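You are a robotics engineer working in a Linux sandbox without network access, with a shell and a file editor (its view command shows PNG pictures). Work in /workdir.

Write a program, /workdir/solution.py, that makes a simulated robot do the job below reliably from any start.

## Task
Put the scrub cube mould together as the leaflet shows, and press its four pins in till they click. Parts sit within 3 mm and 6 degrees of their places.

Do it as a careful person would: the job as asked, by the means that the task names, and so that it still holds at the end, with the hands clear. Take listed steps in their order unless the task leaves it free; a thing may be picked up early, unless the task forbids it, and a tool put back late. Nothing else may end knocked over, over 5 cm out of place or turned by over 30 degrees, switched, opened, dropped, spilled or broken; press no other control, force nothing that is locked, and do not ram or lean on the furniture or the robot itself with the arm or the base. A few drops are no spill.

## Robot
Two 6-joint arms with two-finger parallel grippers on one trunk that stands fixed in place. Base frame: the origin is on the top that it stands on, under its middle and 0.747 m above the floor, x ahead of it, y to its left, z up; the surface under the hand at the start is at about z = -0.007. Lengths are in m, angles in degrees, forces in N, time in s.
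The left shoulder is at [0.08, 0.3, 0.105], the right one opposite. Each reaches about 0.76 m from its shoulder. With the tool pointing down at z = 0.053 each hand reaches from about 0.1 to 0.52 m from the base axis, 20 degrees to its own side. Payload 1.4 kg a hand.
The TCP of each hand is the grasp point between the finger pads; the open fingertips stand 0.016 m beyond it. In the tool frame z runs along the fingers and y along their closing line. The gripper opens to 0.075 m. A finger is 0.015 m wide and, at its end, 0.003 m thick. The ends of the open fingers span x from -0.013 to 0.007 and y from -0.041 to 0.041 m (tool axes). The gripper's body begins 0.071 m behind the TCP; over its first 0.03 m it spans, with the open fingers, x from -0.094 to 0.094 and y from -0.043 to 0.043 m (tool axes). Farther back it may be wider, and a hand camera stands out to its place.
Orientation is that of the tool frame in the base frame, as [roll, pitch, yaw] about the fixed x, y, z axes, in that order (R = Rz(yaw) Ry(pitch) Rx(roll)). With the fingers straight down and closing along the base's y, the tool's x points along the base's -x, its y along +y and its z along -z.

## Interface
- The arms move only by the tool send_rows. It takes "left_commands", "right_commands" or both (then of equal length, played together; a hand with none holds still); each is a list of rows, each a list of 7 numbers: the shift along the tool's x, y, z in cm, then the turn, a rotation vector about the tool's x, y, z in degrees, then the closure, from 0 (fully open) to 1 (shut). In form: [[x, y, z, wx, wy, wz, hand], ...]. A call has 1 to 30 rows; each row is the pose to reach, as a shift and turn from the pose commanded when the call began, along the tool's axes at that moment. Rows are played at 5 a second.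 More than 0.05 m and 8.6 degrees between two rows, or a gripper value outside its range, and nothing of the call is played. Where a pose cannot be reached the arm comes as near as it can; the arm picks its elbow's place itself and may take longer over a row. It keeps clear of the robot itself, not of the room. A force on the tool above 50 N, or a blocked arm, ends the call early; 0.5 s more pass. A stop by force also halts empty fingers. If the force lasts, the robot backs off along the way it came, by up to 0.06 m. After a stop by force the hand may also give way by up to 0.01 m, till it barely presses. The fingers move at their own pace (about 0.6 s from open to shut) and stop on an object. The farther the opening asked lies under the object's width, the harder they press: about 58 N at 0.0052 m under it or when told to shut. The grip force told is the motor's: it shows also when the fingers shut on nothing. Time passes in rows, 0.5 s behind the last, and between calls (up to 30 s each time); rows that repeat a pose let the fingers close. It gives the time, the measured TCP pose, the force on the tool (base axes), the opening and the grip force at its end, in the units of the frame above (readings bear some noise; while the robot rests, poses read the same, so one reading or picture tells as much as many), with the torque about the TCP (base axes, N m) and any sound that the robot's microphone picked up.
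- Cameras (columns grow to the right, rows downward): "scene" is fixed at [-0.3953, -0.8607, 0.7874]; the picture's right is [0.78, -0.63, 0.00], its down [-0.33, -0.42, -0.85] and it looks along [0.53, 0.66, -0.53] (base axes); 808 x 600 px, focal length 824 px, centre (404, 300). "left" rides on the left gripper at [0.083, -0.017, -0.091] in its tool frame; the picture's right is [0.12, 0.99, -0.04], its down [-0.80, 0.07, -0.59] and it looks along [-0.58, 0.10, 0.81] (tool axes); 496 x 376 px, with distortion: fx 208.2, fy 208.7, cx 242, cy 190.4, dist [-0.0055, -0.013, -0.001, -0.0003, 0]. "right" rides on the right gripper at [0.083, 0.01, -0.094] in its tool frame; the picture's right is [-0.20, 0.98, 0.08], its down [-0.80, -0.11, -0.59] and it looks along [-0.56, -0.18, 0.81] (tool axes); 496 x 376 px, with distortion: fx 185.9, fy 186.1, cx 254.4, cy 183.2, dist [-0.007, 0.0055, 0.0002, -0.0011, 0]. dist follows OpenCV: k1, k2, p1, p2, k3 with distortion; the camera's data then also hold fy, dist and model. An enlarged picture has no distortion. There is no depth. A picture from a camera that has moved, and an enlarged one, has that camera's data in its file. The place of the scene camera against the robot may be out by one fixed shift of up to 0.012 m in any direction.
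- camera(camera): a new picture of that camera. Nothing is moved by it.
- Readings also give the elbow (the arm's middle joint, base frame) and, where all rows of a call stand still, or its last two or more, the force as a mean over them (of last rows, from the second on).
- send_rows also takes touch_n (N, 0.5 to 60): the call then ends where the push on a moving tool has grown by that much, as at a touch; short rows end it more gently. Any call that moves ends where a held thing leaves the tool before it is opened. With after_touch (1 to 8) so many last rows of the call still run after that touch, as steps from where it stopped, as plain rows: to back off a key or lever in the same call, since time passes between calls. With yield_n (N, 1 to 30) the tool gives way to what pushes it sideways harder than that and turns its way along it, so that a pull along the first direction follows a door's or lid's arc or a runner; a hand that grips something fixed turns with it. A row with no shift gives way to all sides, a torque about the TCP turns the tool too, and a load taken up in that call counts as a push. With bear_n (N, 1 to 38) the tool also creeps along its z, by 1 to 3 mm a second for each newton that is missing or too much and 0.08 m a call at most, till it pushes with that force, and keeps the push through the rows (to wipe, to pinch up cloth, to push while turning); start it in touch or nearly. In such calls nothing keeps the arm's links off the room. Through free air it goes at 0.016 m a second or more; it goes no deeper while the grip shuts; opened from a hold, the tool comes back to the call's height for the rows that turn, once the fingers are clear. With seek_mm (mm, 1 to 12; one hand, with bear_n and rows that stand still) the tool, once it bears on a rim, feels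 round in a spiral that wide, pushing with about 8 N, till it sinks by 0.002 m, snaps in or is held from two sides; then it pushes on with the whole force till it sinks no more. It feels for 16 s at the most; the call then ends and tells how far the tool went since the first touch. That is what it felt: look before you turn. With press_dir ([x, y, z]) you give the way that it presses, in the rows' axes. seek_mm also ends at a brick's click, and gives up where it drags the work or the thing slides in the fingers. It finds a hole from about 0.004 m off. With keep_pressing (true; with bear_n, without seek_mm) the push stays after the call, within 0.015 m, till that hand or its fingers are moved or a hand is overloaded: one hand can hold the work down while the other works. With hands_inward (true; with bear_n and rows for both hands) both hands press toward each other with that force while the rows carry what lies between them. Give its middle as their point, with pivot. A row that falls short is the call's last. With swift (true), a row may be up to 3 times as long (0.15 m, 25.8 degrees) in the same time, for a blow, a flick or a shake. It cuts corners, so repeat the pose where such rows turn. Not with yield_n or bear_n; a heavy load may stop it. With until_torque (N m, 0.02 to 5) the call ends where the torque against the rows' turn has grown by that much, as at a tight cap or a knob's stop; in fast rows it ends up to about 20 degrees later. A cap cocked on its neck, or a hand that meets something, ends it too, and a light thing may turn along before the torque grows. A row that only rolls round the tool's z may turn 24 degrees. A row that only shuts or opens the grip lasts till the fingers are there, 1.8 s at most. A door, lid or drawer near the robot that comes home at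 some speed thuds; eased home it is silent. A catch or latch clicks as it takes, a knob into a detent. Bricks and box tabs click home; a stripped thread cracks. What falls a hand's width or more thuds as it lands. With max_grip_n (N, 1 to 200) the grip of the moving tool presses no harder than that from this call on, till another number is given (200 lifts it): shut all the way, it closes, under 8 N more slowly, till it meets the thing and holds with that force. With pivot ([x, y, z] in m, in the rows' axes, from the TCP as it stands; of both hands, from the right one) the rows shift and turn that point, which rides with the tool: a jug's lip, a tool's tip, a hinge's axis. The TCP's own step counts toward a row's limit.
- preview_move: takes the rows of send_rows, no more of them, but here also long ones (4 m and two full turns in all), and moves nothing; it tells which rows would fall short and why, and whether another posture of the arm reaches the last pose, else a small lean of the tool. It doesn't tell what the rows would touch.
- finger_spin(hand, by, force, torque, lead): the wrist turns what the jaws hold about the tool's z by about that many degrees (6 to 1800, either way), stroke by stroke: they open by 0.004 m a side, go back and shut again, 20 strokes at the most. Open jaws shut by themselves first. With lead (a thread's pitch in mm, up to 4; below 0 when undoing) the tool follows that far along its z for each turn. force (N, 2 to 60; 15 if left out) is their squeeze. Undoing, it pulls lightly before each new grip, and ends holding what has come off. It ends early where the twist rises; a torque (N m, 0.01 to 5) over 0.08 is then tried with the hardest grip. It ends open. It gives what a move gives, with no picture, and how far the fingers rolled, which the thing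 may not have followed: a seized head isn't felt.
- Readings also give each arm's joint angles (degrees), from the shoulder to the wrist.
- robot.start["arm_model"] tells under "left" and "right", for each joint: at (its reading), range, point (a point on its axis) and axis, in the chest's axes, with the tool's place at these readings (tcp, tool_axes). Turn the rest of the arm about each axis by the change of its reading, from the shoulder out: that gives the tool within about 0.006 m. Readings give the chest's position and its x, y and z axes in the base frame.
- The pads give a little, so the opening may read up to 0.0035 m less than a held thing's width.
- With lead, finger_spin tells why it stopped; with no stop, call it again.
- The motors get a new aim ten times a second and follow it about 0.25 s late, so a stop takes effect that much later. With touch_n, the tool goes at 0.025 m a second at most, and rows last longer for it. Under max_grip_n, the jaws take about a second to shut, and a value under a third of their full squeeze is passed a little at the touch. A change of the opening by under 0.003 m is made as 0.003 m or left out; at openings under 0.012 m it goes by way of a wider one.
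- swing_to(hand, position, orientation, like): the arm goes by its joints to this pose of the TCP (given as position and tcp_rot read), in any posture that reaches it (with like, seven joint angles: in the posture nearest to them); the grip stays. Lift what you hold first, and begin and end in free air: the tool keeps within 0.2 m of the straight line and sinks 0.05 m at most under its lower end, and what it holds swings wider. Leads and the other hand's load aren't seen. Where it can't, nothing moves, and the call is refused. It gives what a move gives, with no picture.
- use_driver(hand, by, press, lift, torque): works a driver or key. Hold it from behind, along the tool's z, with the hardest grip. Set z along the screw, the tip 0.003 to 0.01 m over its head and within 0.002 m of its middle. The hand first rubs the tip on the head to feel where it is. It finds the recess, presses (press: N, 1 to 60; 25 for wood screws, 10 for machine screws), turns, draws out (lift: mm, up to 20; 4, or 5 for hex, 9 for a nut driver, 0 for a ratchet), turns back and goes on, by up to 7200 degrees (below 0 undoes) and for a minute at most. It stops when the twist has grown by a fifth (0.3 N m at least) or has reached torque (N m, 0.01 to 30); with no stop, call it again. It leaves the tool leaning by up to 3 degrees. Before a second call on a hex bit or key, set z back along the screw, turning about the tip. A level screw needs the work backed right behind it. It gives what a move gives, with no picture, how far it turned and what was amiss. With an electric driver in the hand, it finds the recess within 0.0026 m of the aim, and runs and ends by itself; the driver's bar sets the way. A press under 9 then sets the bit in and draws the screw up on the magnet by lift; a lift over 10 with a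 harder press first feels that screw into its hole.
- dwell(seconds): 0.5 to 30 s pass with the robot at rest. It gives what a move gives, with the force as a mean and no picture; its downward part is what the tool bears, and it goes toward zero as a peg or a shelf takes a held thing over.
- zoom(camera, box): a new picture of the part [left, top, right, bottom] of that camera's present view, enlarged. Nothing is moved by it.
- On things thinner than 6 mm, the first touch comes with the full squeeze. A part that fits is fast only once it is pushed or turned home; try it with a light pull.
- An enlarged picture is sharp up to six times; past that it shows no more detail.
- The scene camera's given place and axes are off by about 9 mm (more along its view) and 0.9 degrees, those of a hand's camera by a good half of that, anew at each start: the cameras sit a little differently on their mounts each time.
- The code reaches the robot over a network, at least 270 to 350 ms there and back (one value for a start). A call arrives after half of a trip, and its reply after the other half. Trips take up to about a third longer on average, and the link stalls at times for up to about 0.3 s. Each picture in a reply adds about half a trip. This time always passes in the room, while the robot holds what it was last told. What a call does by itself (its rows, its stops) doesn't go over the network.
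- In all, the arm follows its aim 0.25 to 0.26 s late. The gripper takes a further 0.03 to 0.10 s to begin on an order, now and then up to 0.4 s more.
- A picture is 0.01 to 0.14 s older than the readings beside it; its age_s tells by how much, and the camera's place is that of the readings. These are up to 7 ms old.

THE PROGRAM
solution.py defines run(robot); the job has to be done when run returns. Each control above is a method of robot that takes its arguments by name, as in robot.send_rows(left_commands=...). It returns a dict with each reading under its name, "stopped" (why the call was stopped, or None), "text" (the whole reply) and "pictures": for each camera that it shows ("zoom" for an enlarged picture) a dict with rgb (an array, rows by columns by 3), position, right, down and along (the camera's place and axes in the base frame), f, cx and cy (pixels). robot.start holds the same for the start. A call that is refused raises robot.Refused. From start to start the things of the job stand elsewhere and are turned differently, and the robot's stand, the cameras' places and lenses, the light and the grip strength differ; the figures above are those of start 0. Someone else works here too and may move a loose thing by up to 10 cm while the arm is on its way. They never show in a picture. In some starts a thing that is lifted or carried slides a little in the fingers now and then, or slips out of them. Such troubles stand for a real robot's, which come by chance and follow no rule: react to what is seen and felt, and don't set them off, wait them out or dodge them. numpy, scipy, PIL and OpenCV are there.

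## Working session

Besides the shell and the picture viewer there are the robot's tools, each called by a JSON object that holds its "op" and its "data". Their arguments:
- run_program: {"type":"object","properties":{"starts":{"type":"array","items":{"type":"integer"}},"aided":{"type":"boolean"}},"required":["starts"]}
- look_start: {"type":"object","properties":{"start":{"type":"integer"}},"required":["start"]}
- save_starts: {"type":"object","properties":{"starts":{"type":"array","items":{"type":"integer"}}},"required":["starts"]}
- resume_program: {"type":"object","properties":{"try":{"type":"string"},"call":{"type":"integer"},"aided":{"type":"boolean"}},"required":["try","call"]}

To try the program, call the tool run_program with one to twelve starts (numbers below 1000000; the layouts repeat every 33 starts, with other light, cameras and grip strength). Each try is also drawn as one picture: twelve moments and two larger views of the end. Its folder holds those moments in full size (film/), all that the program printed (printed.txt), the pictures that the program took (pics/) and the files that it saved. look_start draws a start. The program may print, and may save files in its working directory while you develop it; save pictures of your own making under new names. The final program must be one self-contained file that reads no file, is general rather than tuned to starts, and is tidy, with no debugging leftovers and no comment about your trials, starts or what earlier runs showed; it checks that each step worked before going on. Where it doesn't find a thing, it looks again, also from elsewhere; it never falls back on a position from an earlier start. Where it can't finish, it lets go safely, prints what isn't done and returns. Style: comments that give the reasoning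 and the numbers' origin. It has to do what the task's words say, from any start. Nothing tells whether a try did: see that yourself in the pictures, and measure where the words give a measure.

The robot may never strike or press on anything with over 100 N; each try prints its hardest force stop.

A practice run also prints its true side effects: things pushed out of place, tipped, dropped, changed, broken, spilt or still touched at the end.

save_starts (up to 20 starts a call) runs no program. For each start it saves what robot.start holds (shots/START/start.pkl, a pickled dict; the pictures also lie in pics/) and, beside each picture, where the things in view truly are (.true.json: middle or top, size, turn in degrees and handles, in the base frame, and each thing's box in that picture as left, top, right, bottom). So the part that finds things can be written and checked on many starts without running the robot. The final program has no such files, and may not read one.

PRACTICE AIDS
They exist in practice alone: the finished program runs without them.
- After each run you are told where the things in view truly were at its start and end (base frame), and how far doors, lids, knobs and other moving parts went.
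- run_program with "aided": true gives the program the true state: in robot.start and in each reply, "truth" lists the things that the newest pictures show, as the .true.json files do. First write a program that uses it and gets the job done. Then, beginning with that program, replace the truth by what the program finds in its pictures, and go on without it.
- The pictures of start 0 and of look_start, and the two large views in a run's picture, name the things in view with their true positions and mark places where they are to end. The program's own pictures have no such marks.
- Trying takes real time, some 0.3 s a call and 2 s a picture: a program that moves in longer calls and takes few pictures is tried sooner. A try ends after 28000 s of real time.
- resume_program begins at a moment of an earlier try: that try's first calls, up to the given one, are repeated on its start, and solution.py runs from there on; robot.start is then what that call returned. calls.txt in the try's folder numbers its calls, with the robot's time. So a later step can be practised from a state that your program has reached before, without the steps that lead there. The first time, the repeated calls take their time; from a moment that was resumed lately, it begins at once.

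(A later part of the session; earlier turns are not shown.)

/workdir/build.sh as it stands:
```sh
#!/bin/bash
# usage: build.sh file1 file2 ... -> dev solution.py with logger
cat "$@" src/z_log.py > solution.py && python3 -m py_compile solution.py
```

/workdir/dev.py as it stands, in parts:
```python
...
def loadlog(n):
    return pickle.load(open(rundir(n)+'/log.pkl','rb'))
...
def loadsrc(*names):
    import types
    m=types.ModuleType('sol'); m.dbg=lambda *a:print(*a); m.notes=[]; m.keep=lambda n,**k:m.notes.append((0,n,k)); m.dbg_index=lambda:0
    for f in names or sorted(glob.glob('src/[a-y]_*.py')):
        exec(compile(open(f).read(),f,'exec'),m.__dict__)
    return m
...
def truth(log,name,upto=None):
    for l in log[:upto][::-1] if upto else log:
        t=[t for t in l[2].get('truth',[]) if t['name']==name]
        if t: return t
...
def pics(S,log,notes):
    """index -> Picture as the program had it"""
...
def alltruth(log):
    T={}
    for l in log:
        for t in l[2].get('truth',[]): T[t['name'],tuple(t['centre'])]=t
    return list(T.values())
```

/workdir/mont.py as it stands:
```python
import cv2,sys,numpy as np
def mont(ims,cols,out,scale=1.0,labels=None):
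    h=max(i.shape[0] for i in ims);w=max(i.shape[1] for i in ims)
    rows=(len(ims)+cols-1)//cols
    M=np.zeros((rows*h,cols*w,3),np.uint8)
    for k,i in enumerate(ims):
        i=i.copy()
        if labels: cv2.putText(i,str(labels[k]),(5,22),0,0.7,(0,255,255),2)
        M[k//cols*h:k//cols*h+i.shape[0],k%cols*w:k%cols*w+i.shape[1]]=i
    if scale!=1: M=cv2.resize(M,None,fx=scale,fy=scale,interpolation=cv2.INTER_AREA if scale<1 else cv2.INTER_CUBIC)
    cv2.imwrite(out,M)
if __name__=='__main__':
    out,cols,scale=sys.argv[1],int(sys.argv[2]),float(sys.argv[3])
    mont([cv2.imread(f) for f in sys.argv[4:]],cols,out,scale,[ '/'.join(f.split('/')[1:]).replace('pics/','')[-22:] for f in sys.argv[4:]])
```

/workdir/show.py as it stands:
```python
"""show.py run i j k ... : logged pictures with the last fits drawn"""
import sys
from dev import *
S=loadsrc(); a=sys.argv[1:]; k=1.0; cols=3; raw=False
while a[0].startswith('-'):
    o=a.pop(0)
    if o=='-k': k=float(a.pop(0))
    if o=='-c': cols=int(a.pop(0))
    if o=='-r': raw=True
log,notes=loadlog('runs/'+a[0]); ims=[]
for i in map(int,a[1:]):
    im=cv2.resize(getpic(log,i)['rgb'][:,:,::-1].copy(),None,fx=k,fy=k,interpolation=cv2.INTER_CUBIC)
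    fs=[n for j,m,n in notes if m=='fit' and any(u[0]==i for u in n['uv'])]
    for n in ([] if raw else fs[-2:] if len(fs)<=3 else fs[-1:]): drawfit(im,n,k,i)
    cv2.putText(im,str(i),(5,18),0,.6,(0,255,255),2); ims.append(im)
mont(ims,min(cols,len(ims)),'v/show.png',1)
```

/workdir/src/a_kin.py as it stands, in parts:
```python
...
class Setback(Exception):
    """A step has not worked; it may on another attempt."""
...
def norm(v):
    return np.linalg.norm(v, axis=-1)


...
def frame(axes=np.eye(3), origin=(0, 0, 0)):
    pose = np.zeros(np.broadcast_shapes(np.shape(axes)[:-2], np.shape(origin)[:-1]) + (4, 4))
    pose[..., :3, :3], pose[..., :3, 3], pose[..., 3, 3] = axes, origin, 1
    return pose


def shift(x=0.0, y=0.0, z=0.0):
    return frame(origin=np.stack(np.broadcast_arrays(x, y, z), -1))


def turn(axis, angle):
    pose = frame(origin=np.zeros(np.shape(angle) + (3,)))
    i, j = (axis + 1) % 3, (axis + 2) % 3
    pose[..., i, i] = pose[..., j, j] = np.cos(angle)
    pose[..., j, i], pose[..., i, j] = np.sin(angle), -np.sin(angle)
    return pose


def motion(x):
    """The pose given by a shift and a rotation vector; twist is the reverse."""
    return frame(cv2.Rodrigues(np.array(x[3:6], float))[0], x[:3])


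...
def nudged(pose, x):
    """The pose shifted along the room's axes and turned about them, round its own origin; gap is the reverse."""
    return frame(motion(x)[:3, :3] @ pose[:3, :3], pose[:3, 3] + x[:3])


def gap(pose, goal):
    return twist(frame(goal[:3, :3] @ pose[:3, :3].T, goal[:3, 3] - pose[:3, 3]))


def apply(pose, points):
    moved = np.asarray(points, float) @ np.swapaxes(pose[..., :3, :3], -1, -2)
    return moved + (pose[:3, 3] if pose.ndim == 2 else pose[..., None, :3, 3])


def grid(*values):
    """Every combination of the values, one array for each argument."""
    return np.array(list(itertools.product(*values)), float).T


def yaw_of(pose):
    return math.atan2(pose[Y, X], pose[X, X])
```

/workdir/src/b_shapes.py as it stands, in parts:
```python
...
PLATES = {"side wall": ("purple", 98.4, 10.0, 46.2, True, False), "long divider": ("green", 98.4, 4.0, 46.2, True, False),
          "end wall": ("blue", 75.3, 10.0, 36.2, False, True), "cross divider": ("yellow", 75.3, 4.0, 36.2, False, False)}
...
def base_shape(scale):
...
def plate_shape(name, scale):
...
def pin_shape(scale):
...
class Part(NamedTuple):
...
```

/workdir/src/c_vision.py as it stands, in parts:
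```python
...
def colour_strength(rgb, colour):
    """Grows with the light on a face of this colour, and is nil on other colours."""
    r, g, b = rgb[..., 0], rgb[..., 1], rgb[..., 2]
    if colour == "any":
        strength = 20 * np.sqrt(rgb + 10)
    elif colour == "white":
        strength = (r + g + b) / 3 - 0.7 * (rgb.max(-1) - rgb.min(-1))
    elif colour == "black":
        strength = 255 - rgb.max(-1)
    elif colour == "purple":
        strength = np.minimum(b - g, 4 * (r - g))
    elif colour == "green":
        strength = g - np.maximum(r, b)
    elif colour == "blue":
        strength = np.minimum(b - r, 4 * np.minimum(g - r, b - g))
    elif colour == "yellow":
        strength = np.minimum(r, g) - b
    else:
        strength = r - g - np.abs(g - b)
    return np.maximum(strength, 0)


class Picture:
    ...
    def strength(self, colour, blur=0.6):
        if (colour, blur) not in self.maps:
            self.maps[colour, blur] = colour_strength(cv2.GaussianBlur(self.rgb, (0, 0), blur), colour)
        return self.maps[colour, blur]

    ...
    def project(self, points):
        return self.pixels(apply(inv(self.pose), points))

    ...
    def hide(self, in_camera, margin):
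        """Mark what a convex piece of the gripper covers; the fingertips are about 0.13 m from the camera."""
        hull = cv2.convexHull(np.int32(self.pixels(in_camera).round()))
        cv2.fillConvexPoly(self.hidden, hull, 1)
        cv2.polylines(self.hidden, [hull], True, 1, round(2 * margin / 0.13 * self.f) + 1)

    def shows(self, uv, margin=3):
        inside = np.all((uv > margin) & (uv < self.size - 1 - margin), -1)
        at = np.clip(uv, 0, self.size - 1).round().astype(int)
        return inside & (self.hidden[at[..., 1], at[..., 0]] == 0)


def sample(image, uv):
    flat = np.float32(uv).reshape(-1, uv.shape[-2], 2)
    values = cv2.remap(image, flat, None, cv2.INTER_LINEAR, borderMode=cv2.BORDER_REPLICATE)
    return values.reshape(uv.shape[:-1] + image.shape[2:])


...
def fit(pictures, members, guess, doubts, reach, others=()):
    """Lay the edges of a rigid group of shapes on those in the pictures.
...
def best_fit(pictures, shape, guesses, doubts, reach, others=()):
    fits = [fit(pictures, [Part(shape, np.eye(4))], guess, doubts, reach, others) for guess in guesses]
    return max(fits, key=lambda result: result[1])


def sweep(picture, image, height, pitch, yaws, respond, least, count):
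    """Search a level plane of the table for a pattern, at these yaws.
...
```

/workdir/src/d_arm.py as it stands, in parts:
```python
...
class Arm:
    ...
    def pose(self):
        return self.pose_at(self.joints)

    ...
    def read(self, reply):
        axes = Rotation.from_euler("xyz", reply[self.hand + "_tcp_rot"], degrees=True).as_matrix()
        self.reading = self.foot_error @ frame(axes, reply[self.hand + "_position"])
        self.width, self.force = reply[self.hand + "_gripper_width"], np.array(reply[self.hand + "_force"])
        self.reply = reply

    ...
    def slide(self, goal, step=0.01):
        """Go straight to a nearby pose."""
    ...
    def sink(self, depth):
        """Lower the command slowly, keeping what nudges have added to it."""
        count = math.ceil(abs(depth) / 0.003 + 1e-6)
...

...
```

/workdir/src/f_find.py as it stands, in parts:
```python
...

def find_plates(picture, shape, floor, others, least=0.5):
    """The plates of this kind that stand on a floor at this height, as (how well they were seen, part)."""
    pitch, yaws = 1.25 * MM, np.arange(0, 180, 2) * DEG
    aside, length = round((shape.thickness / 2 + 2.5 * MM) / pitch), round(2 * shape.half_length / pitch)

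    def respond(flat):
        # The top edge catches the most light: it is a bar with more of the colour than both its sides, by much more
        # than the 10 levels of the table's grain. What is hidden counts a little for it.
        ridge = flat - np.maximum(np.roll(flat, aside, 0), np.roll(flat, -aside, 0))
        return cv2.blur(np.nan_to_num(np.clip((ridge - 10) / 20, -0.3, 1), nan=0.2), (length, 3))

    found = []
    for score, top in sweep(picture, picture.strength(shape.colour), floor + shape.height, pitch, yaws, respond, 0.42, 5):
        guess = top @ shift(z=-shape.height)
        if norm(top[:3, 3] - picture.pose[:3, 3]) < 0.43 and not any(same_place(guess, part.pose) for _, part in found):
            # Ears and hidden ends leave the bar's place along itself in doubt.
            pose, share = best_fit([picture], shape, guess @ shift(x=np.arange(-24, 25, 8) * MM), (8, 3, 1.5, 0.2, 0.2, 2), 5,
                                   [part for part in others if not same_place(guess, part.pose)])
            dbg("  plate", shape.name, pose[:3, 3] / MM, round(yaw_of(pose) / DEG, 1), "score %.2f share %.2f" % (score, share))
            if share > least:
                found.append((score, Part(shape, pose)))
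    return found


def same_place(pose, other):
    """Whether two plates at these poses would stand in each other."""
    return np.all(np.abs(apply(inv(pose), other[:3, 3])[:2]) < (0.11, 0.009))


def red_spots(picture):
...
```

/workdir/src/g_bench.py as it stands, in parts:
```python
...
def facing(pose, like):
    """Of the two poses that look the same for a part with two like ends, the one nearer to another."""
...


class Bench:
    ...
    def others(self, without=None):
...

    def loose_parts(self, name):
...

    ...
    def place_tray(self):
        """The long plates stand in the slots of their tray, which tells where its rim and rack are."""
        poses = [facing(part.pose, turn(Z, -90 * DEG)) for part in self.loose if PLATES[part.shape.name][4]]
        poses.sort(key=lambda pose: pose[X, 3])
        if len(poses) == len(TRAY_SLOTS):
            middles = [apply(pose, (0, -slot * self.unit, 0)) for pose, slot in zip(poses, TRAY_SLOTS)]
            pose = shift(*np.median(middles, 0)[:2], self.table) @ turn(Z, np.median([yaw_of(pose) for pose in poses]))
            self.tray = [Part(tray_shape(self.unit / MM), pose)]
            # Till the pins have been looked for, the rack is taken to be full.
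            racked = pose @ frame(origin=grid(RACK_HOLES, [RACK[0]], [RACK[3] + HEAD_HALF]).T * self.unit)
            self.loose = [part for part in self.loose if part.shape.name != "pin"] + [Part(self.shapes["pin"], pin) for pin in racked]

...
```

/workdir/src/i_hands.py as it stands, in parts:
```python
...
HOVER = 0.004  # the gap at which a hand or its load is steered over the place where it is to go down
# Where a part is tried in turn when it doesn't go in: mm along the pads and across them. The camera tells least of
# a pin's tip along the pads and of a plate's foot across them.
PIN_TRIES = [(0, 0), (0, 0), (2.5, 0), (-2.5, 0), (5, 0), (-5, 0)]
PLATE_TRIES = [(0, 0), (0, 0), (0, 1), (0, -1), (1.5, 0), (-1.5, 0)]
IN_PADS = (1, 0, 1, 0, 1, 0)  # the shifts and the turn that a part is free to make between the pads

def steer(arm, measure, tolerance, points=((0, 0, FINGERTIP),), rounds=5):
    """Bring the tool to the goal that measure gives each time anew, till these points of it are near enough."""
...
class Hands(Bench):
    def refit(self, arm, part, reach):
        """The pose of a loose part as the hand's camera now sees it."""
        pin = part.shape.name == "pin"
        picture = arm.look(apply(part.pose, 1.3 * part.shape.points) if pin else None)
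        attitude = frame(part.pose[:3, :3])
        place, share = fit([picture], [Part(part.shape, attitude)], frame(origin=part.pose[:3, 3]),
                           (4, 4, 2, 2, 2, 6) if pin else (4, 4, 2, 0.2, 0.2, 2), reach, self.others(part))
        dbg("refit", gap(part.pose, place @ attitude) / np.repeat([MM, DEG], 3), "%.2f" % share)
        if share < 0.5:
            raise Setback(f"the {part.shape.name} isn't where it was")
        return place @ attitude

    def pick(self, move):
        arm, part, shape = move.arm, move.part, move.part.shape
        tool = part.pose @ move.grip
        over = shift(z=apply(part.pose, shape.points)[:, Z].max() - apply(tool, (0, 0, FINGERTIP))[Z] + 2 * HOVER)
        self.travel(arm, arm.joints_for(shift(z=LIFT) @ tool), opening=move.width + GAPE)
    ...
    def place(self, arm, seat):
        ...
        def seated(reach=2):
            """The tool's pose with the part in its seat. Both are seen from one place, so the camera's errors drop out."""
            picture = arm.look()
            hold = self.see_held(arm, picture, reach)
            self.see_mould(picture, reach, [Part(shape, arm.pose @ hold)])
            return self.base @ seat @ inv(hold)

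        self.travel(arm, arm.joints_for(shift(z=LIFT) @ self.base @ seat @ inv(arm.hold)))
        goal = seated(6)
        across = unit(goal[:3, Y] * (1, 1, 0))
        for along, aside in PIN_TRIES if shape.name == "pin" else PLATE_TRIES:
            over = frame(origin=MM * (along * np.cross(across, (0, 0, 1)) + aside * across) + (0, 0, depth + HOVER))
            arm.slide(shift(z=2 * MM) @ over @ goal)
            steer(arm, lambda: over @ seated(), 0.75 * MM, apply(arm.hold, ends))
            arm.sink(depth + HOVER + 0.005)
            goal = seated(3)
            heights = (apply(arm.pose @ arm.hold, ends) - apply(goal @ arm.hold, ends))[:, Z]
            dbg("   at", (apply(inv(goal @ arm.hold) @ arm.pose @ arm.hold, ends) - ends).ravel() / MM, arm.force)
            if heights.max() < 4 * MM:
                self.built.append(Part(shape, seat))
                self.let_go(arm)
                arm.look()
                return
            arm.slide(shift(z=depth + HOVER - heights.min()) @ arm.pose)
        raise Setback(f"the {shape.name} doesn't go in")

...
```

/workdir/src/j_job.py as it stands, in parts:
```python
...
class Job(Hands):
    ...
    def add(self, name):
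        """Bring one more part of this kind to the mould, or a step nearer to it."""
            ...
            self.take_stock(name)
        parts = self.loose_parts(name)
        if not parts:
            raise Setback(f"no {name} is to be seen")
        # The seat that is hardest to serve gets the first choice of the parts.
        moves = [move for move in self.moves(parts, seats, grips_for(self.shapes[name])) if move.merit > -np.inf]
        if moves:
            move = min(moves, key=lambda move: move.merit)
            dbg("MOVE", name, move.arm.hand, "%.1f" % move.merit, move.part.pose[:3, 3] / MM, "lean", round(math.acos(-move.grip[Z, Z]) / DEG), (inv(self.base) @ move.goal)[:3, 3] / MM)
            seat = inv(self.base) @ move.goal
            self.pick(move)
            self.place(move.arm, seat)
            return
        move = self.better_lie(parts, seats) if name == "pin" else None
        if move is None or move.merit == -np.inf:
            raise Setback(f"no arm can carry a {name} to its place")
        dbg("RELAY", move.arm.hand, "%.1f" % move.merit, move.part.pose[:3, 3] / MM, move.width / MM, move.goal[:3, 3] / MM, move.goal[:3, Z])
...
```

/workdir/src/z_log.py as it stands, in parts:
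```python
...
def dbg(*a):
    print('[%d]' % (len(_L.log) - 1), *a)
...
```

View /workdir/v/show.png

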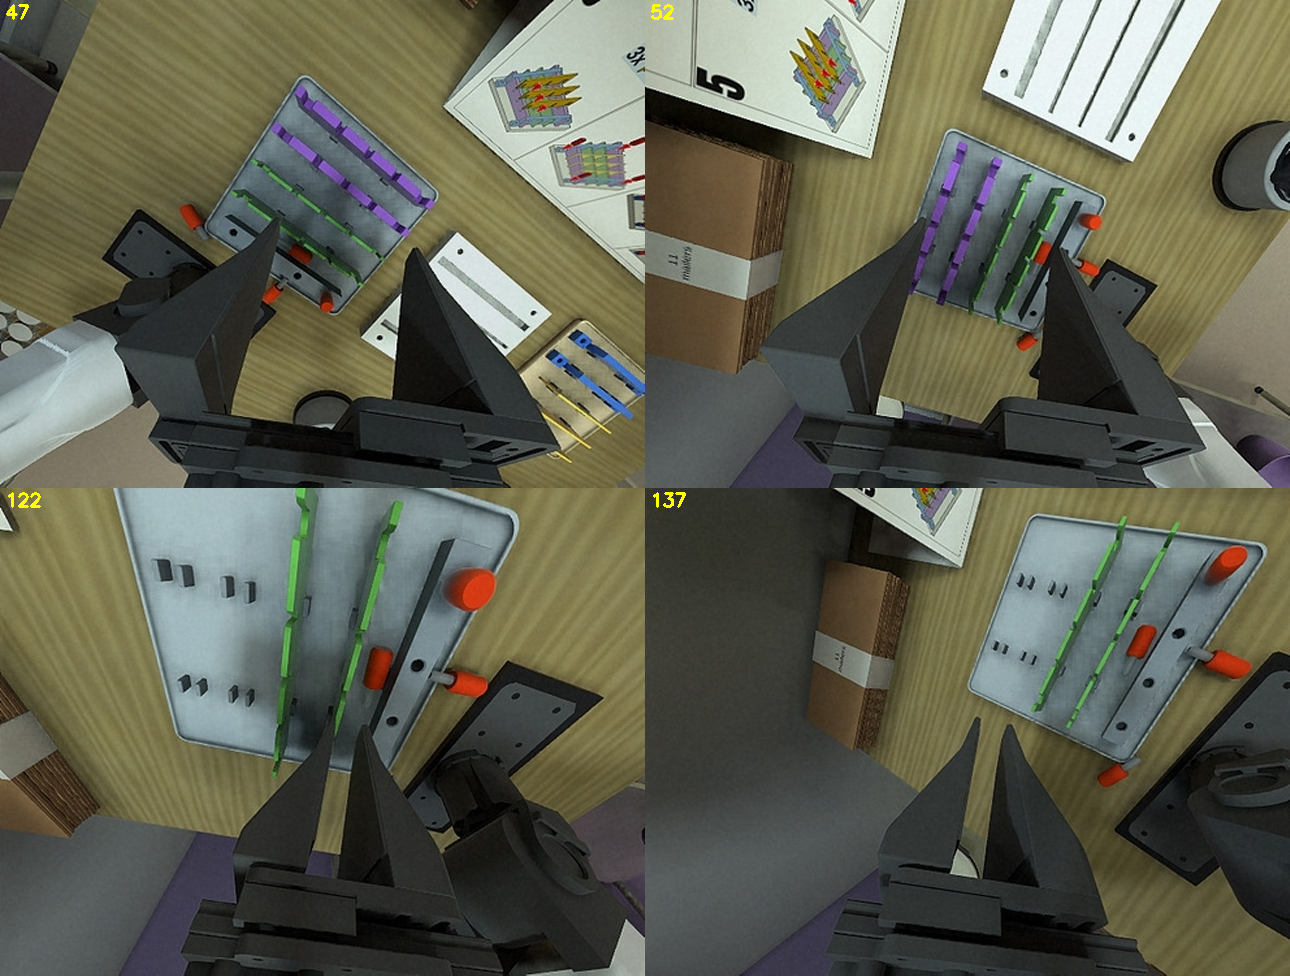

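```bash
cd /workdir && cat > exp/k16.py <<'E'
import sys; sys.path.insert(0,'.')
from dev import *
S=loadsrc(); np.set_printoptions(precision=2)
for s in range(8):
    log,notes=loadlog('runs/014_start%d'%s); P=pics(S,log,notes)
    st=[k for i,n,k in notes if n=='state'][-1]; sc=st['job']['unit']/1e-3
    sh={n:S.plate_shape(n,sc) for n in S.PLATES}
    print(s,[a['gains'] for a in st['arms']])
    done=set()
    for i,n,k in notes:
        if n=='fit' and k['members'][0][0] in S.PLATES and tuple(k['doubts'])[:2]==(8,3):
            nm=k['members'][0][0]; pose=k['guess']@S.motion(k['x']); key=(nm,round(pose[0,3]/.02))
            if key in done: continue
            done.add(key); p=sh[nm]; x=np.linspace(-1,1,60)*p.half_length
            v=[S.sample(P[i].strength(p.colour),P[i].project(S.apply(pose,np.c_[x,0*x+y,0*x+p.height]))) for y in np.array([0,-1,1])*(p.thickness/2+.0025)]
            rgb=np.median(S.sample(P[i].rgb,P[i].project(S.apply(pose,np.c_[x,0*x,0*x+p.height]))),0)
            if 'div' in nm: print('   ',i,nm,np.median(v,1).round(),rgb.round())
log,notes=loadlog('runs/014_start6'); P=pics(S,log,notes)
mont([cv2.cvtColor(np.uint8(np.clip(P[i].strength('green')*6,0,255)),cv2.COLOR_GRAY2BGR) for i in (47,122)],2,'v/show.png',1.3)
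E
python3 exp/k16.py
```

```text
0 [array([0.92, 0.85, 0.85], dtype=float32), array([1.19, 1.14, 1.12], dtype=float32)]
    44 long divider [53.  1.  8.] [114. 174. 116.]
    44 long divider [45. 13.  2.] [110. 155. 108.]
    133 cross divider [94. 50. 38.] [182. 176.  78.]
    133 cross divider [99. 32. 36.] [195. 196.  89.]
    133 cross divider [86. 44. 41.] [164. 157.  69.]
1 [array([0.87, 0.93, 1.  ], dtype=float32), array([1.3 , 1.35, 1.4 ], dtype=float32)]
    55 long divider [48.  1. 25.] [101. 149.  96.]
    57 long divider [40.  8.  3.] [ 89. 124.  80.]
    57 long divider [34.  9.  1.] [ 72. 109.  67.]
2 [array([1.26, 1.16, 1.13], dtype=float32), array([1.11, 1.02, 0.98], dtype=float32)]
    53 long divider [58.  0.  5.] [ 89. 150.  87.]
    53 long divider [44. 10.  0.] [ 88. 129.  88.]
    186 cross divider [153.  33.  50.] [263. 227.  70.]
    186 cross divider [155.  62.  49.] [268. 232.  73.]
    186 cross divider [150.  71.  56.] [275. 241.  87.]
    186 cross divider [153.  72.  57.] [276. 247.  86.]
3 [array([0.99, 0.94, 0.95], dtype=float32), array([0.95, 0.89, 0.9 ], dtype=float32)]
    50 long divider [43.  6.  0.] [ 86. 131.  87.]
    50 long divider [45.  5.  1.] [ 88. 135.  90.]
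    53 long divider [62.  0.  0.] [110. 178. 105.]
    147 cross divider [105.  46.  33.] [214. 187.  92.]
    147 cross divider [123.  44.  54.] [241. 216.  89.]
    147 cross divider [126.  46.  73.] [242. 224.  94.]
    147 cross divider [126.  47.  72.] [242. 224.  94.]
4 [array([0.97, 1.01, 0.97], dtype=float32), array([1.09, 1.1 , 1.06], dtype=float32)]
    49 long divider [65.  2. 23.] [102. 169.  95.]
    49 long divider [54. 25.  4.] [100. 157.  92.]
5 [array([0.93, 0.98, 1.  ], dtype=float32), array([0.85, 0.89, 0.9 ], dtype=float32)]
    47 long divider [46. 12.  0.] [101. 149.  95.]
    47 long divider [53.  0. 21.] [102. 157.  96.]
    173 cross divider [83. 47. 42.] [190. 169.  82.]
    173 cross divider [54. 33. 24.] [133. 117.  73.]
    173 cross divider [4. 3. 4.] [59. 58. 54.]
6 [array([0.98, 0.93, 0.94], dtype=float32), array([1.04, 0.94, 0.96], dtype=float32)]
    50 long divider [59.  0.  1.] [106. 168.  87.]
    50 long divider [0. 0. 0.] [102.  98.  63.]
    193 long divider [42.  6.  2.] [102. 138.  80.]
    202 long divider [51.  2.  3.] [118. 172. 101.]
7 [array([0.91, 0.94, 0.91], dtype=float32), array([0.91, 0.94, 0.91], dtype=float32)]
    47 long divider [60.  0.  0.] [ 99. 162.  93.]
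    47 long divider [59.  0.  0.] [ 92. 152.  90.]
    47 long divider [47.  6.  0.] [ 96. 139.  89.]
    154 cross divider [118.  23.  27.] [219. 200.  79.]
    154 cross divider [129.  23.  30.] [229. 217.  78.]
    154 cross divider [113.  17.  42.] [222. 203.  79.]
    154 cross divider [124.  46.  32.] [230. 218.  90.]
```

View /workdir/v/show.png

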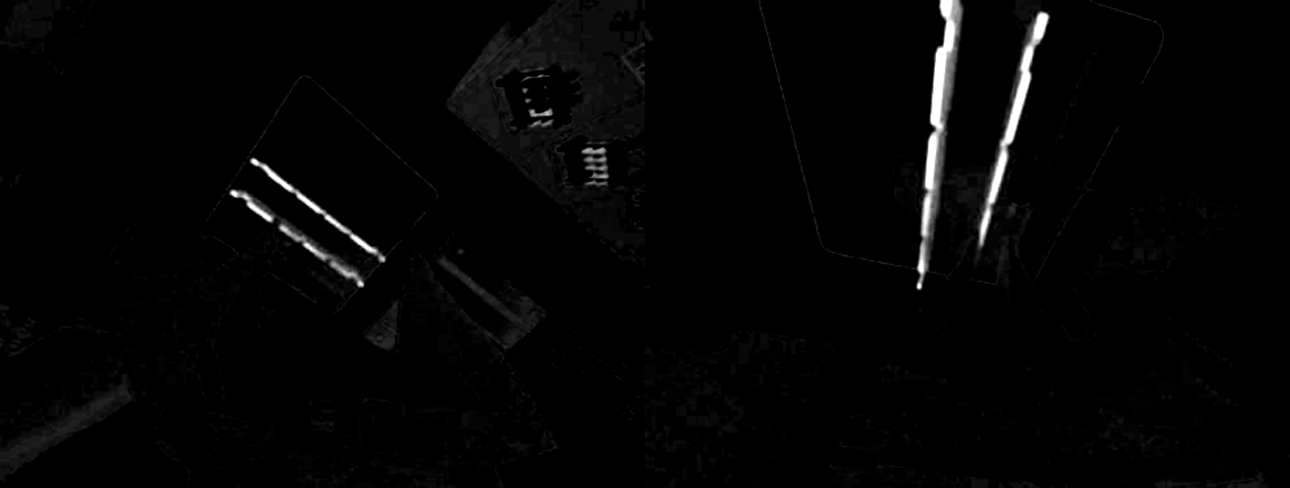

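```bash
cd /workdir && cat > exp/k17.py <<'E'
"""test set for the plate finder: high pictures with truth"""
import sys; sys.path.insert(0,'.')
from dev import *
S=loadsrc(); S.dbg=lambda *a:None; np.set_printoptions(precision=2)
MM,DEG=S.MM,S.DEG
def cases(runs):
  for r in runs:
    log,notes=loadlog(r); P=pics(S,log,notes)
    sts=[(i,k) for i,n,k in notes if n=='state']
    if not sts: continue
    i0,st=sts[0]; sc=st['job']['unit']/1e-3; base=st['job']['base']
    tb=truth(log,'mould base')[0]; TB=S.facing(S.shift(*tb['centre'][:2],tb['foot_top_z'][1])@S.turn(2,tb['yaw']*DEG),base)
    sh={n:S.plate_shape(n,sc) for n in S.PLATES}; A=alltruth(log)
    for i,p in P.items():
        if i>i0 and p.pose[2,3]>.24 and p.f<260:
            yield r,i,p,sh,st['job']['table']+5*sc*MM,[(t['name'],np.array(t['centre'])+base[:3,3]-TB[:3,3]) for t in A if t['name'] in sh],base,[(t['name'],np.array(t['centre'])+base[:3,3]-TB[:3,3]) for t in log[i][2]['truth'] if t['name'] in sh]
if __name__=='__main__':
  tp=fp=fn=0; SC=[]
  for r,i,p,sh,floor,A,base,V in cases(sum([sorted(glob.glob('runs/%s*'%a)) for a in sys.argv[1:]],[])):
    off=lambda c:np.any(np.abs(S.apply(S.inv(base),c)[:2])>.11)
    for n in sh:
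        F=[(s,q) for s,q in S.find_plates(p,sh[n],floor,[]) if off(q.pose[:3,3])]
        for s,q in F:
            d=min(S.norm(c[:2]-q.pose[:2,3]) for m,c in A if m==n)
            if d<.017: tp+=1; SC.append(s)
            else: fp+=1; print('FP',r,i,n,q.pose[:2,3]/MM,'%.2f'%s,round(d/MM))
        for m,c in V:
            if m==n and off(c) and S.norm(c-p.pose[:3,3])<.38 and p.shows(p.project(c+np.outer(np.linspace(-.07,.07,9),(0,1,0))+(0,0,.02))).mean()>.8 and not any(S.norm(c[:2]-q.pose[:2,3])<.017 for s,q in F):
                fn+=1; print('miss',r,i,n,c[:2]/MM)
  print('tp',tp,'fp',fp,'fn',fn,np.percentile(SC,[5,25,50]))
E
time python3 exp/k17.py 014
```

```text
FP runs/014_start0 133 cross divider [ 291.12 -310.02] 0.79 22
miss runs/014_start0 133 cross divider [ 294.74 -287.84]
miss runs/014_start1 52 long divider [270.17 271.99]
miss runs/014_start1 52 long divider [310.17 266.99]
miss runs/014_start1 57 long divider [270.17 271.99]
miss runs/014_start3 50 long divider [226.87 269.04]
FP runs/014_start3 53 long divider [273.52 191.43] 0.58 82
miss runs/014_start6 47 long divider [214.55 238.34]
miss runs/014_start6 47 long divider [254.55 242.34]
FP runs/014_start6 50 long divider [215.82 150.07] 0.43 88
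miss runs/014_start6 50 long divider [254.55 242.34]
miss runs/014_start6 52 long divider [214.55 238.34]
miss runs/014_start6 52 long divider [254.55 242.34]
miss runs/014_start6 54 long divider [214.55 238.34]
miss runs/014_start6 54 long divider [254.55 242.34]
miss runs/014_start6 56 long divider [214.55 238.34]
miss runs/014_start6 56 long divider [254.55 242.34]
miss runs/014_start6 65 cross divider [ 298.55 -276.66]
miss runs/014_start6 137 long divider [254.55 242.34]
miss runs/014_start6 143 long divider [214.55 238.34]
miss runs/014_start6 143 long divider [254.55 242.34]
miss runs/014_start6 183 long divider [254.55 242.34]
miss runs/014_start6 189 long divider [254.55 242.34]
miss runs/014_start6 198 cross divider [ 298.55 -276.66]
miss runs/014_start6 210 long divider [254.55 242.34]
miss runs/014_start6 216 long divider [254.55 242.34]
miss runs/014_start6 225 cross divider [ 298.55 -276.66]
miss runs/014_start6 237 long divider [254.55 242.34]
miss runs/014_start6 243 long divider [254.55 242.34]
miss runs/014_start6 250 cross divider [ 218.55 -284.66]
miss runs/014_start6 252 cross divider [ 298.55 -276.66]
tp 119 fp 3 fn 28 [0.48 0.63 0.83]
real	1m17.407s
user	1m33.559s
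sys	0m3.689s
```

```bash
cd /workdir && cat > exp/k18.py <<'E'
import sys; sys.path.insert(0,'.'); sys.path.insert(0,'exp')
from k17 import *
ims=[]
for r,i,p,sh,floor,A,base,V in cases(['runs/014_start6','runs/014_start1','runs/014_start0']):
    if (r[-1],i) not in (('6',47),('6',52),('6',137),('1',52),('0',133)): continue
    n='long divider' if i!=133 else 'cross divider'; shape=sh[n]
    c=np.mean([c for m,c in V if m==n],0)
    yaw={'6':95.4,'1':83.4,'0':85}[r[-1]]*DEG
    x,y=np.meshgrid(np.arange(-110,110)*1.25*MM,np.arange(-45,45)*1.25*MM)
    uv=p.project(S.apply(S.shift(*c[:2],floor+shape.height)@S.turn(2,yaw),np.stack([x,y,0*x],-1)))
    f=S.sample(p.strength(shape.colour),uv); rgb=S.sample(p.rgb,uv); h=S.sample(p.hidden,uv)
    print(r,i,np.median(f[:,40:180],1).round().astype(int)[15:75])
    g=cv2.cvtColor(np.uint8(np.clip(f*(3.5 if i!=133 else 2),0,255)),cv2.COLOR_GRAY2BGR); g[h>0,2]=150
    ims+=[np.uint8(np.clip(rgb,0,255))[:,:,::-1],g]
mont(ims,2,'v/show.png',2.4)
E
python3 exp/k18.py
```

```text
runs/014_start6 47 [ 0  0  0  0  0  0  0  0  0  0  0  0  0  1  8 21 35 41 40 29 13  2  0  0  0  0  0  0  0  0  0  0  0  0  0  0  0  0  0  0  1  3  6  8  9 12 17 22 26 28 26 21 12  3  0  0  0  0  0  0]
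runs/014_start6 52 [ 0  0  0  0  0  0  0  0  0  1  4  6  8 10 17 25 30 33 29 23 13  4  1  0  0  0  0  0  0  0  0  0  0  0  0  1  3  6  8  9 10 12 14 16 17 20 24 29 35 35 31 22 10  2  0  0  0  0  0  0]
runs/014_start6 137 [ 0  0  0  0  0  0  0  0  0  0  0  0  0  0  0  0  0  1 12 36 52 55 46 33 23 18 13  7  2  0  0  0  0  0  0  0  0  0  0  0  0  0  0  0  0  0  0  0  0  4 24 46 55 47 26  7  0  0  0  0]
runs/014_start1 52 [ 0  0  0  0  0  0  0  0  0  0  0  0  4 19 35 46 49 46 35 26 22 21 19 18 16 14 12  9  5  1  0  0  0  0  0  0  0  0  0  0  0  0  0  0  0  8 22 36 43 42 34 26 20 16 14  9  4  1  0  0]
runs/014_start0 133 [30 29 28 28 28 28 28 28 28 28 28 28 28 28 28 28 27 27 26 26 25 25 24 24 24 25 25 24 25 24 24 25 27 31 33 33 33 40 38 38 35 33 33 32 31 30 27 25 23 23 22 23 23 25 30 34 44 58 73 84]
```

View /workdir/v/show.png

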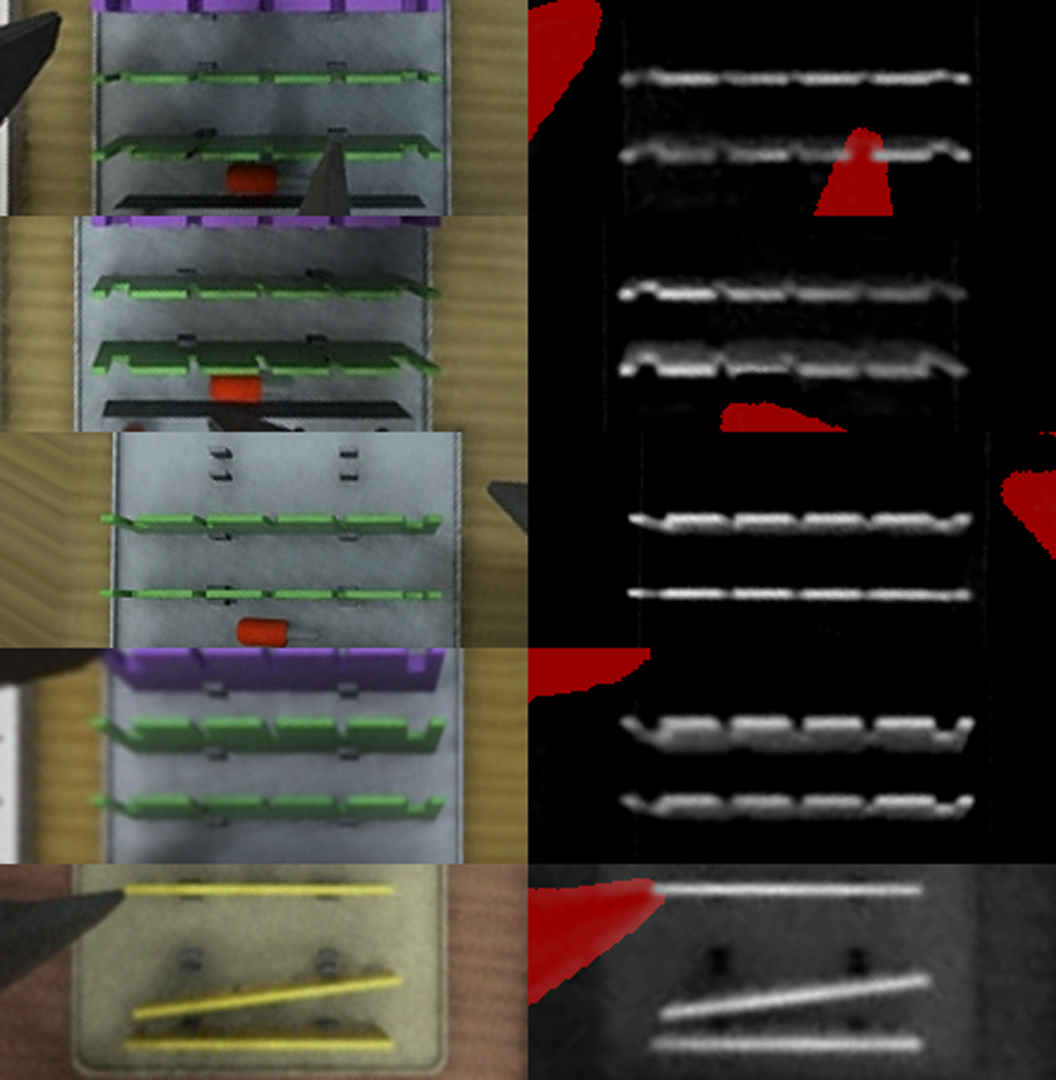

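```bash
cd /workdir && python3 - <<'E'
p='src/f_find.py'; s=open(p).read()
a=s.index("def find_plates"); b=s.index("def same_place")
s=s[:a]+'''def find_plates(picture, shape, floor, others, least=0.5):
    """The plates of this kind that stand on a floor at this height, as (how well they were seen, part)."""
    pitch, yaws = 1.25 * MM, np.arange(0, 180, 2) * DEG
    aside, length = round((shape.thickness / 2 + 4 * MM) / pitch), round(2 * shape.half_length / pitch)

    def respond(flat):
        # The top edge catches the most light: it is a bar with more of the colour than both its sides, by much more
        # than the tenth that the table's grain makes. What is hidden counts a little for it.
        ridge = (flat - np.maximum(np.roll(flat, aside, 0), np.roll(flat, -aside, 0))) / (flat + 15)
        return cv2.blur(np.nan_to_num(np.clip((ridge - 0.1) / 0.25, -0.3, 1), nan=0.2), (length, 3))

    found = []
    for score, top in sweep(picture, picture.strength(shape.colour), floor + shape.height, pitch, yaws, respond, 0.4, 5):
        guess = top @ shift(z=-shape.height)
        if norm(top[:3, 3] - picture.pose[:3, 3]) < 0.43 and not any(same_place(guess, part.pose) for _, part in found):
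            pose, share = fit_standing(picture, shape, guess, [part for part in others if not same_place(guess, part.pose)])
            dbg("  plate", shape.name, pose[:3, 3] / MM, round(yaw_of(pose) / DEG, 1), "score %.2f share %.2f" % (score, share))
            ends = apply(pose, grid(np.array([-1.05, 1.05]) * shape.half_length, [0], [shape.height]).T)
            if share > least and picture.shows(picture.project(ends)).all():
                found.append((score + share, Part(shape, pose)))
    return found


def fit_standing(picture, shape, guess, others):
    """Fit an upright plate. Its long edges match wherever it is slid along itself, so several places are tried."""
    return best_fit([picture], shape, guess @ shift(x=np.arange(-24, 25, 8) * MM), (8, 4, 1.5, 0.2, 0.2, 2), 6, others)


'''+s[b:]
open(p,'w').write(s)
E
time python3 exp/k17.py 014 011
```

```text
miss runs/014_start0 133 cross divider [ 294.74 -287.84]
miss runs/014_start1 52 side wall [350.17 262.99]
miss runs/014_start1 55 long divider [270.17 271.99]
miss runs/014_start1 208 long divider [270.17 271.99]
miss runs/014_start2 53 side wall [389.44 306.77]
miss runs/014_start2 186 end wall [ 373.44 -193.23]
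miss runs/014_start3 50 side wall [316.87 278.04]
miss runs/014_start3 53 side wall [316.87 278.04]
miss runs/014_start3 53 side wall [361.87 282.04]
FP runs/014_start3 53 long divider [210.49 370.23] 1.20 103
miss runs/014_start3 53 long divider [226.87 269.04]
miss runs/014_start3 53 long divider [271.87 273.04]
miss runs/014_start3 147 cross divider [ 312.87 -233.96]
miss runs/014_start4 49 side wall [421.67 324.82]
FP runs/014_start4 49 cross divider [332.31 339.4 ] 1.34 523
FP runs/014_start4 49 cross divider [285.12 331.89] 0.97 514
FP runs/014_start5 47 cross divider [346.32 343.47] 1.14 573
FP runs/014_start5 47 cross divider [298.6  346.03] 1.16 571
FP runs/014_start6 47 cross divider [248.74 242.77] 1.05 522
miss runs/014_start6 50 long divider [214.55 238.34]
FP runs/014_start6 50 cross divider [206.87 237.66] 1.83 521
FP runs/014_start6 54 cross divider [209.4  220.15] 1.40 503
miss runs/014_start6 63 end wall [ 384.55 -268.66]
FP runs/014_start6 137 cross divider [207.53 235.97] 1.72 519
FP runs/014_start6 143 cross divider [246.14 240.74] 1.25 520
miss runs/014_start6 150 end wall [ 384.55 -268.66]
miss runs/014_start6 196 end wall [ 384.55 -268.66]
FP runs/014_start6 202 cross divider [254.05 245.63] 1.64 524
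miss runs/014_start6 223 end wall [ 384.55 -268.66]
FP runs/014_start6 229 cross divider [252.72 245.98] 1.75 525
FP runs/014_start6 237 cross divider [245.49 258.04] 1.37 537
miss runs/014_start6 250 end wall [ 384.55 -268.66]
miss runs/014_start7 47 long divider [247.32 424.22]
tp 113 fp 13 fn 20 [1.42 1.6  1.69]
real	1m34.242s
user	1m50.807s
sys	0m4.166s
```

```bash
cd /workdir && python3 - <<'E'
p='src/c_vision.py'; s=open(p).read()
s=s.replace("strength = np.minimum(r, g) - b\n","strength = np.minimum(g, 3 * r - 2 * g) - b\n")
open(p,'w').write(s)
p='exp/k17.py'; s=open(p).read()
s=s.replace("p.shows(p.project(c+np.outer(np.linspace(-.07,.07,9),(0,1,0))+(0,0,.02))).mean()>.8","p.shows(p.project(c+np.outer(np.linspace(-1.15,1.15,9)*sh[n].half_length,(0,1,0))+(0,0,.02))).mean()>.99")
open(p,'w').write(s)
E
grep -n "3 \* r - 2" src/c_vision.py; grep -n "def fit_standing" src/f_find.py; time python3 exp/k17.py 014; python3 show.py -k 1 -c 3 -r 014_start3 50 53 147
```

```text
21:        strength = np.minimum(g, 3 * r - 2 * g) - b
95:def fit_standing(picture, shape, guess, others):
miss runs/014_start0 133 cross divider [ 294.74 -287.84]
FP runs/014_start3 53 long divider [210.49 370.23] 1.20 103
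miss runs/014_start6 50 long divider [214.55 238.34]
tp 113 fp 1 fn 2 [1.42 1.61 1.69]
real	1m35.232s
user	1m52.396s
sys	0m4.241s
```

View /workdir/v/show.png

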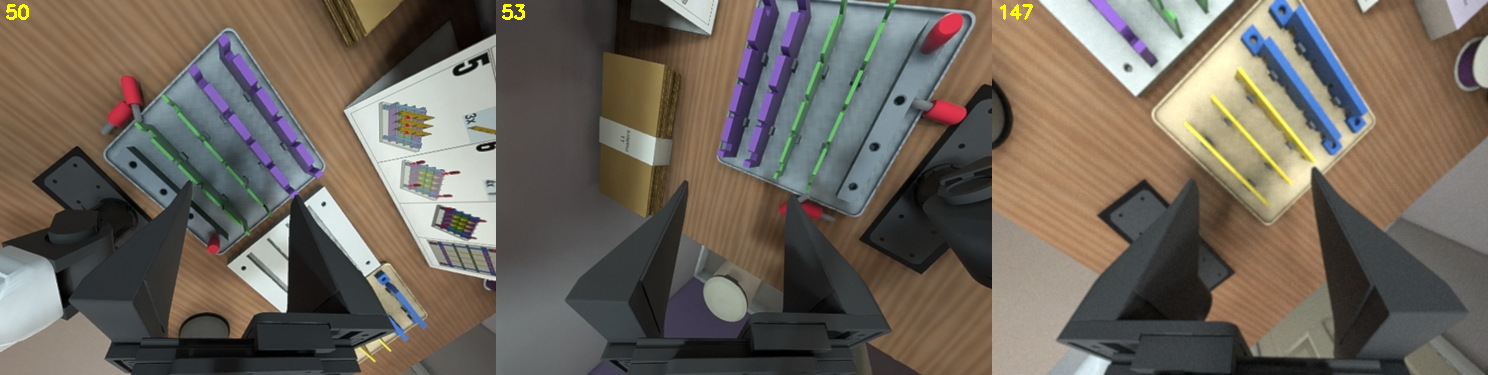

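```bash
cd /workdir && python3 - <<'E'
def sub(p,a,b):
    s=open(p).read(); assert s.count(a)==1,(p,a,s.count(a)); open(p,'w').write(s.replace(a,b))
sub('src/f_find.py',"yaws, respond, 0.4, 5)","yaws, respond, 0.5, 5)")
sub('src/g_bench.py',"for part in self.loose if PLATES[part.shape.name][4]]",'for part in self.loose_parts("side wall") + self.loose_parts("long divider")]')
sub('src/j_job.py',"math.acos(-move.grip[Z, Z])","math.acos(min(1, -move.grip[Z, Z]))")
sub('src/i_hands.py','''# Where a part is tried in turn when it doesn't go in: mm along the pads and across them. The camera tells least of
# a pin's tip along the pads and of a plate's foot across them.
PIN_TRIES = [(0, 0), (0, 0), (2.5, 0), (-2.5, 0), (5, 0), (-5, 0)]
PLATE_TRIES = [(0, 0), (0, 0), (0, 1), (0, -1), (1.5, 0), (-1.5, 0)]
''','''# Where a part is tried in turn when it doesn't go in: mm along the pads, mm across them, degrees of yaw. The camera
# tells least of a pin's tip along the pads, and of a plate's far end, which the fingers hide.
PIN_TRIES = [(0, 0, 0), (0, 0, 0), (2.5, 0, 0), (-2.5, 0, 0), (5, 0, 0), (-5, 0, 0)]
PLATE_TRIES = [(0, 0, 0), (0, 0, 0), (0, 0, 0.4), (0, 0, -0.4), (0, 0.8, 0), (0, -0.8, 0), (1.2, 0, 0), (-1.2, 0, 0)]
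''')
sub('src/i_hands.py','''        for along, aside in PIN_TRIES if shape.name == "pin" else PLATE_TRIES:
            over = frame(origin=MM * (along * np.cross(across, (0, 0, 1)) + aside * across) + (0, 0, depth + HOVER))
            arm.slide(shift(z=2 * MM) @ over @ goal)
            steer(arm, lambda: over @ seated(), 0.75 * MM, apply(arm.hold, ends))
            arm.sink(depth + HOVER + 0.005)
''','''        for along, aside, yaw in PIN_TRIES if shape.name == "pin" else PLATE_TRIES:
            over = np.r_[MM * (along * np.cross(across, (0, 0, 1)) + aside * across) + (0, 0, depth + HOVER), 0, 0, yaw * DEG]
            arm.slide(shift(z=2 * MM) @ nudged(goal, over))
            steer(arm, lambda: nudged(seated(), over), 0.75 * MM, apply(arm.hold, ends))
            arm.sink(depth + HOVER + 0.007)
''')
sub('src/i_hands.py',"if heights.max() < 4 * MM:","if heights.max() < 6 * self.unit:")
sub('src/i_hands.py','''        attitude = frame(part.pose[:3, :3])
        place, share = fit([picture], [Part(part.shape, attitude)], frame(origin=part.pose[:3, 3]),
                           (4, 4, 2, 2, 2, 6) if pin else (4, 4, 2, 0.2, 0.2, 2), reach, self.others(part))
        dbg("refit", gap(part.pose, place @ attitude) / np.repeat([MM, DEG], 3), "%.2f" % share)
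        if share < 0.5:
            raise Setback(f"the {part.shape.name} isn't where it was")
        return place @ attitude
''','''        if pin:
            attitude = frame(part.pose[:3, :3])
            place, share = fit([picture], [Part(part.shape, attitude)], frame(origin=part.pose[:3, 3]), (4, 4, 2, 2, 2, 6), reach,
                               self.others(part))
            pose = place @ attitude
        else:
            pose, share = fit_standing(picture, part.shape, part.pose, self.others(part))
        dbg("refit", gap(part.pose, pose) / np.repeat([MM, DEG], 3), "%.2f" % share)
        if share < 0.5:
            raise Setback(f"the {part.shape.name} isn't where it was")
        return pose
''')
E
cat > sub.py <<'E'
def sub(p,a,b):
    import glob
    p=glob.glob('src/%s_*.py'%p)[0] if len(p)==1 else p
    s=open(p).read(); assert s.count(a)==1,(p,a,s.count(a)); open(p,'w').write(s.replace(a,b))
def between(p,a,b,new):
    """replace from a up to (not including) b; b=None: to the end"""
    import glob
    p=glob.glob('src/%s_*.py'%p)[0] if len(p)==1 else p
    s=open(p).read(); assert s.count(a)==1,(p,a,s.count(a)); i=s.index(a); j=len(s) if b is None else s.index(b,i); open(p,'w').write(s[:i]+new+s[j:])
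E
cat > exp/k19.py <<'E'
import sys; sys.path.insert(0,'.')
from dev import *
S=loadsrc(); np.set_printoptions(precision=2)
for s in range(8):
    log,notes=loadlog('runs/014_start%d'%s); P=pics(S,log,notes)
    st=[k for i,n,k in notes if n=='state'][-1]; sc=st['job']['unit']/1e-3
    sh={n:S.plate_shape(n,sc) for n in S.PLATES}; sh['base']=S.base_shape(sc); sh['pin']=S.pin_shape(sc)
    for i,n,k in notes:
        if n=='fit' and tuple(k['doubts'])==(4,4,2,.2,.2,2):
            g=k['guess']@k['members'][0][1]; old=k['guess']@S.motion(k['x'])@k['members'][0][1]
            pose,share=S.fit_standing(P[i],sh[k['members'][0][0]],g,[(sh[a],b) for a,b in k['others']])
            d=S.gap(old,pose)/np.repeat([S.MM,S.DEG],3)
            if share<.7 or np.abs(d).max()>1: print(s,i,k['members'][0][0],d,'%.2f'%share)
E
python3 exp/k19.py; python3 exp/fake.py 3 2>&1 | tail -3; ./build.sh src/[a-y]_*.py
```

```text
0 49 side wall [-0.12 -0.07 -0.06  0.04 -0.02 -0.08] 0.69
2 56 side wall [ 0.39 -0.14  1.07  0.02 -0.08 -0.15] 0.72
4 51 side wall [ 0.03  0.23 -0.24  0.05 -0.03 -0.08] 0.67
4 53 side wall [-0.08  0.11 -0.06  0.02  0.03 -0.05] 0.69
6 69 side wall [-1.05  0.09  0.85 -0.02  0.08  0.63] 0.66
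6 122 long divider [ 1.54 -2.83 -0.09  0.01 -0.04 -0.33] 0.72
6 156 long divider [-0.06  0.31 -0.48 -0.   -0.01  0.04] 0.61
7 106 long divider [-0.09 -0.08 -0.15 -0.06 -0.    0.07] 0.69
  File "src/j_job.py", line 85, in add
    raise Setback(f"no arm can carry a {name} to its place")
sol.Setback: no arm can carry a pin to its place
```

```bash
cd /workdir && ./build.sh src/[a-y]_*.py && grep -c "fit_standing" solution.py
```

```text
3
```

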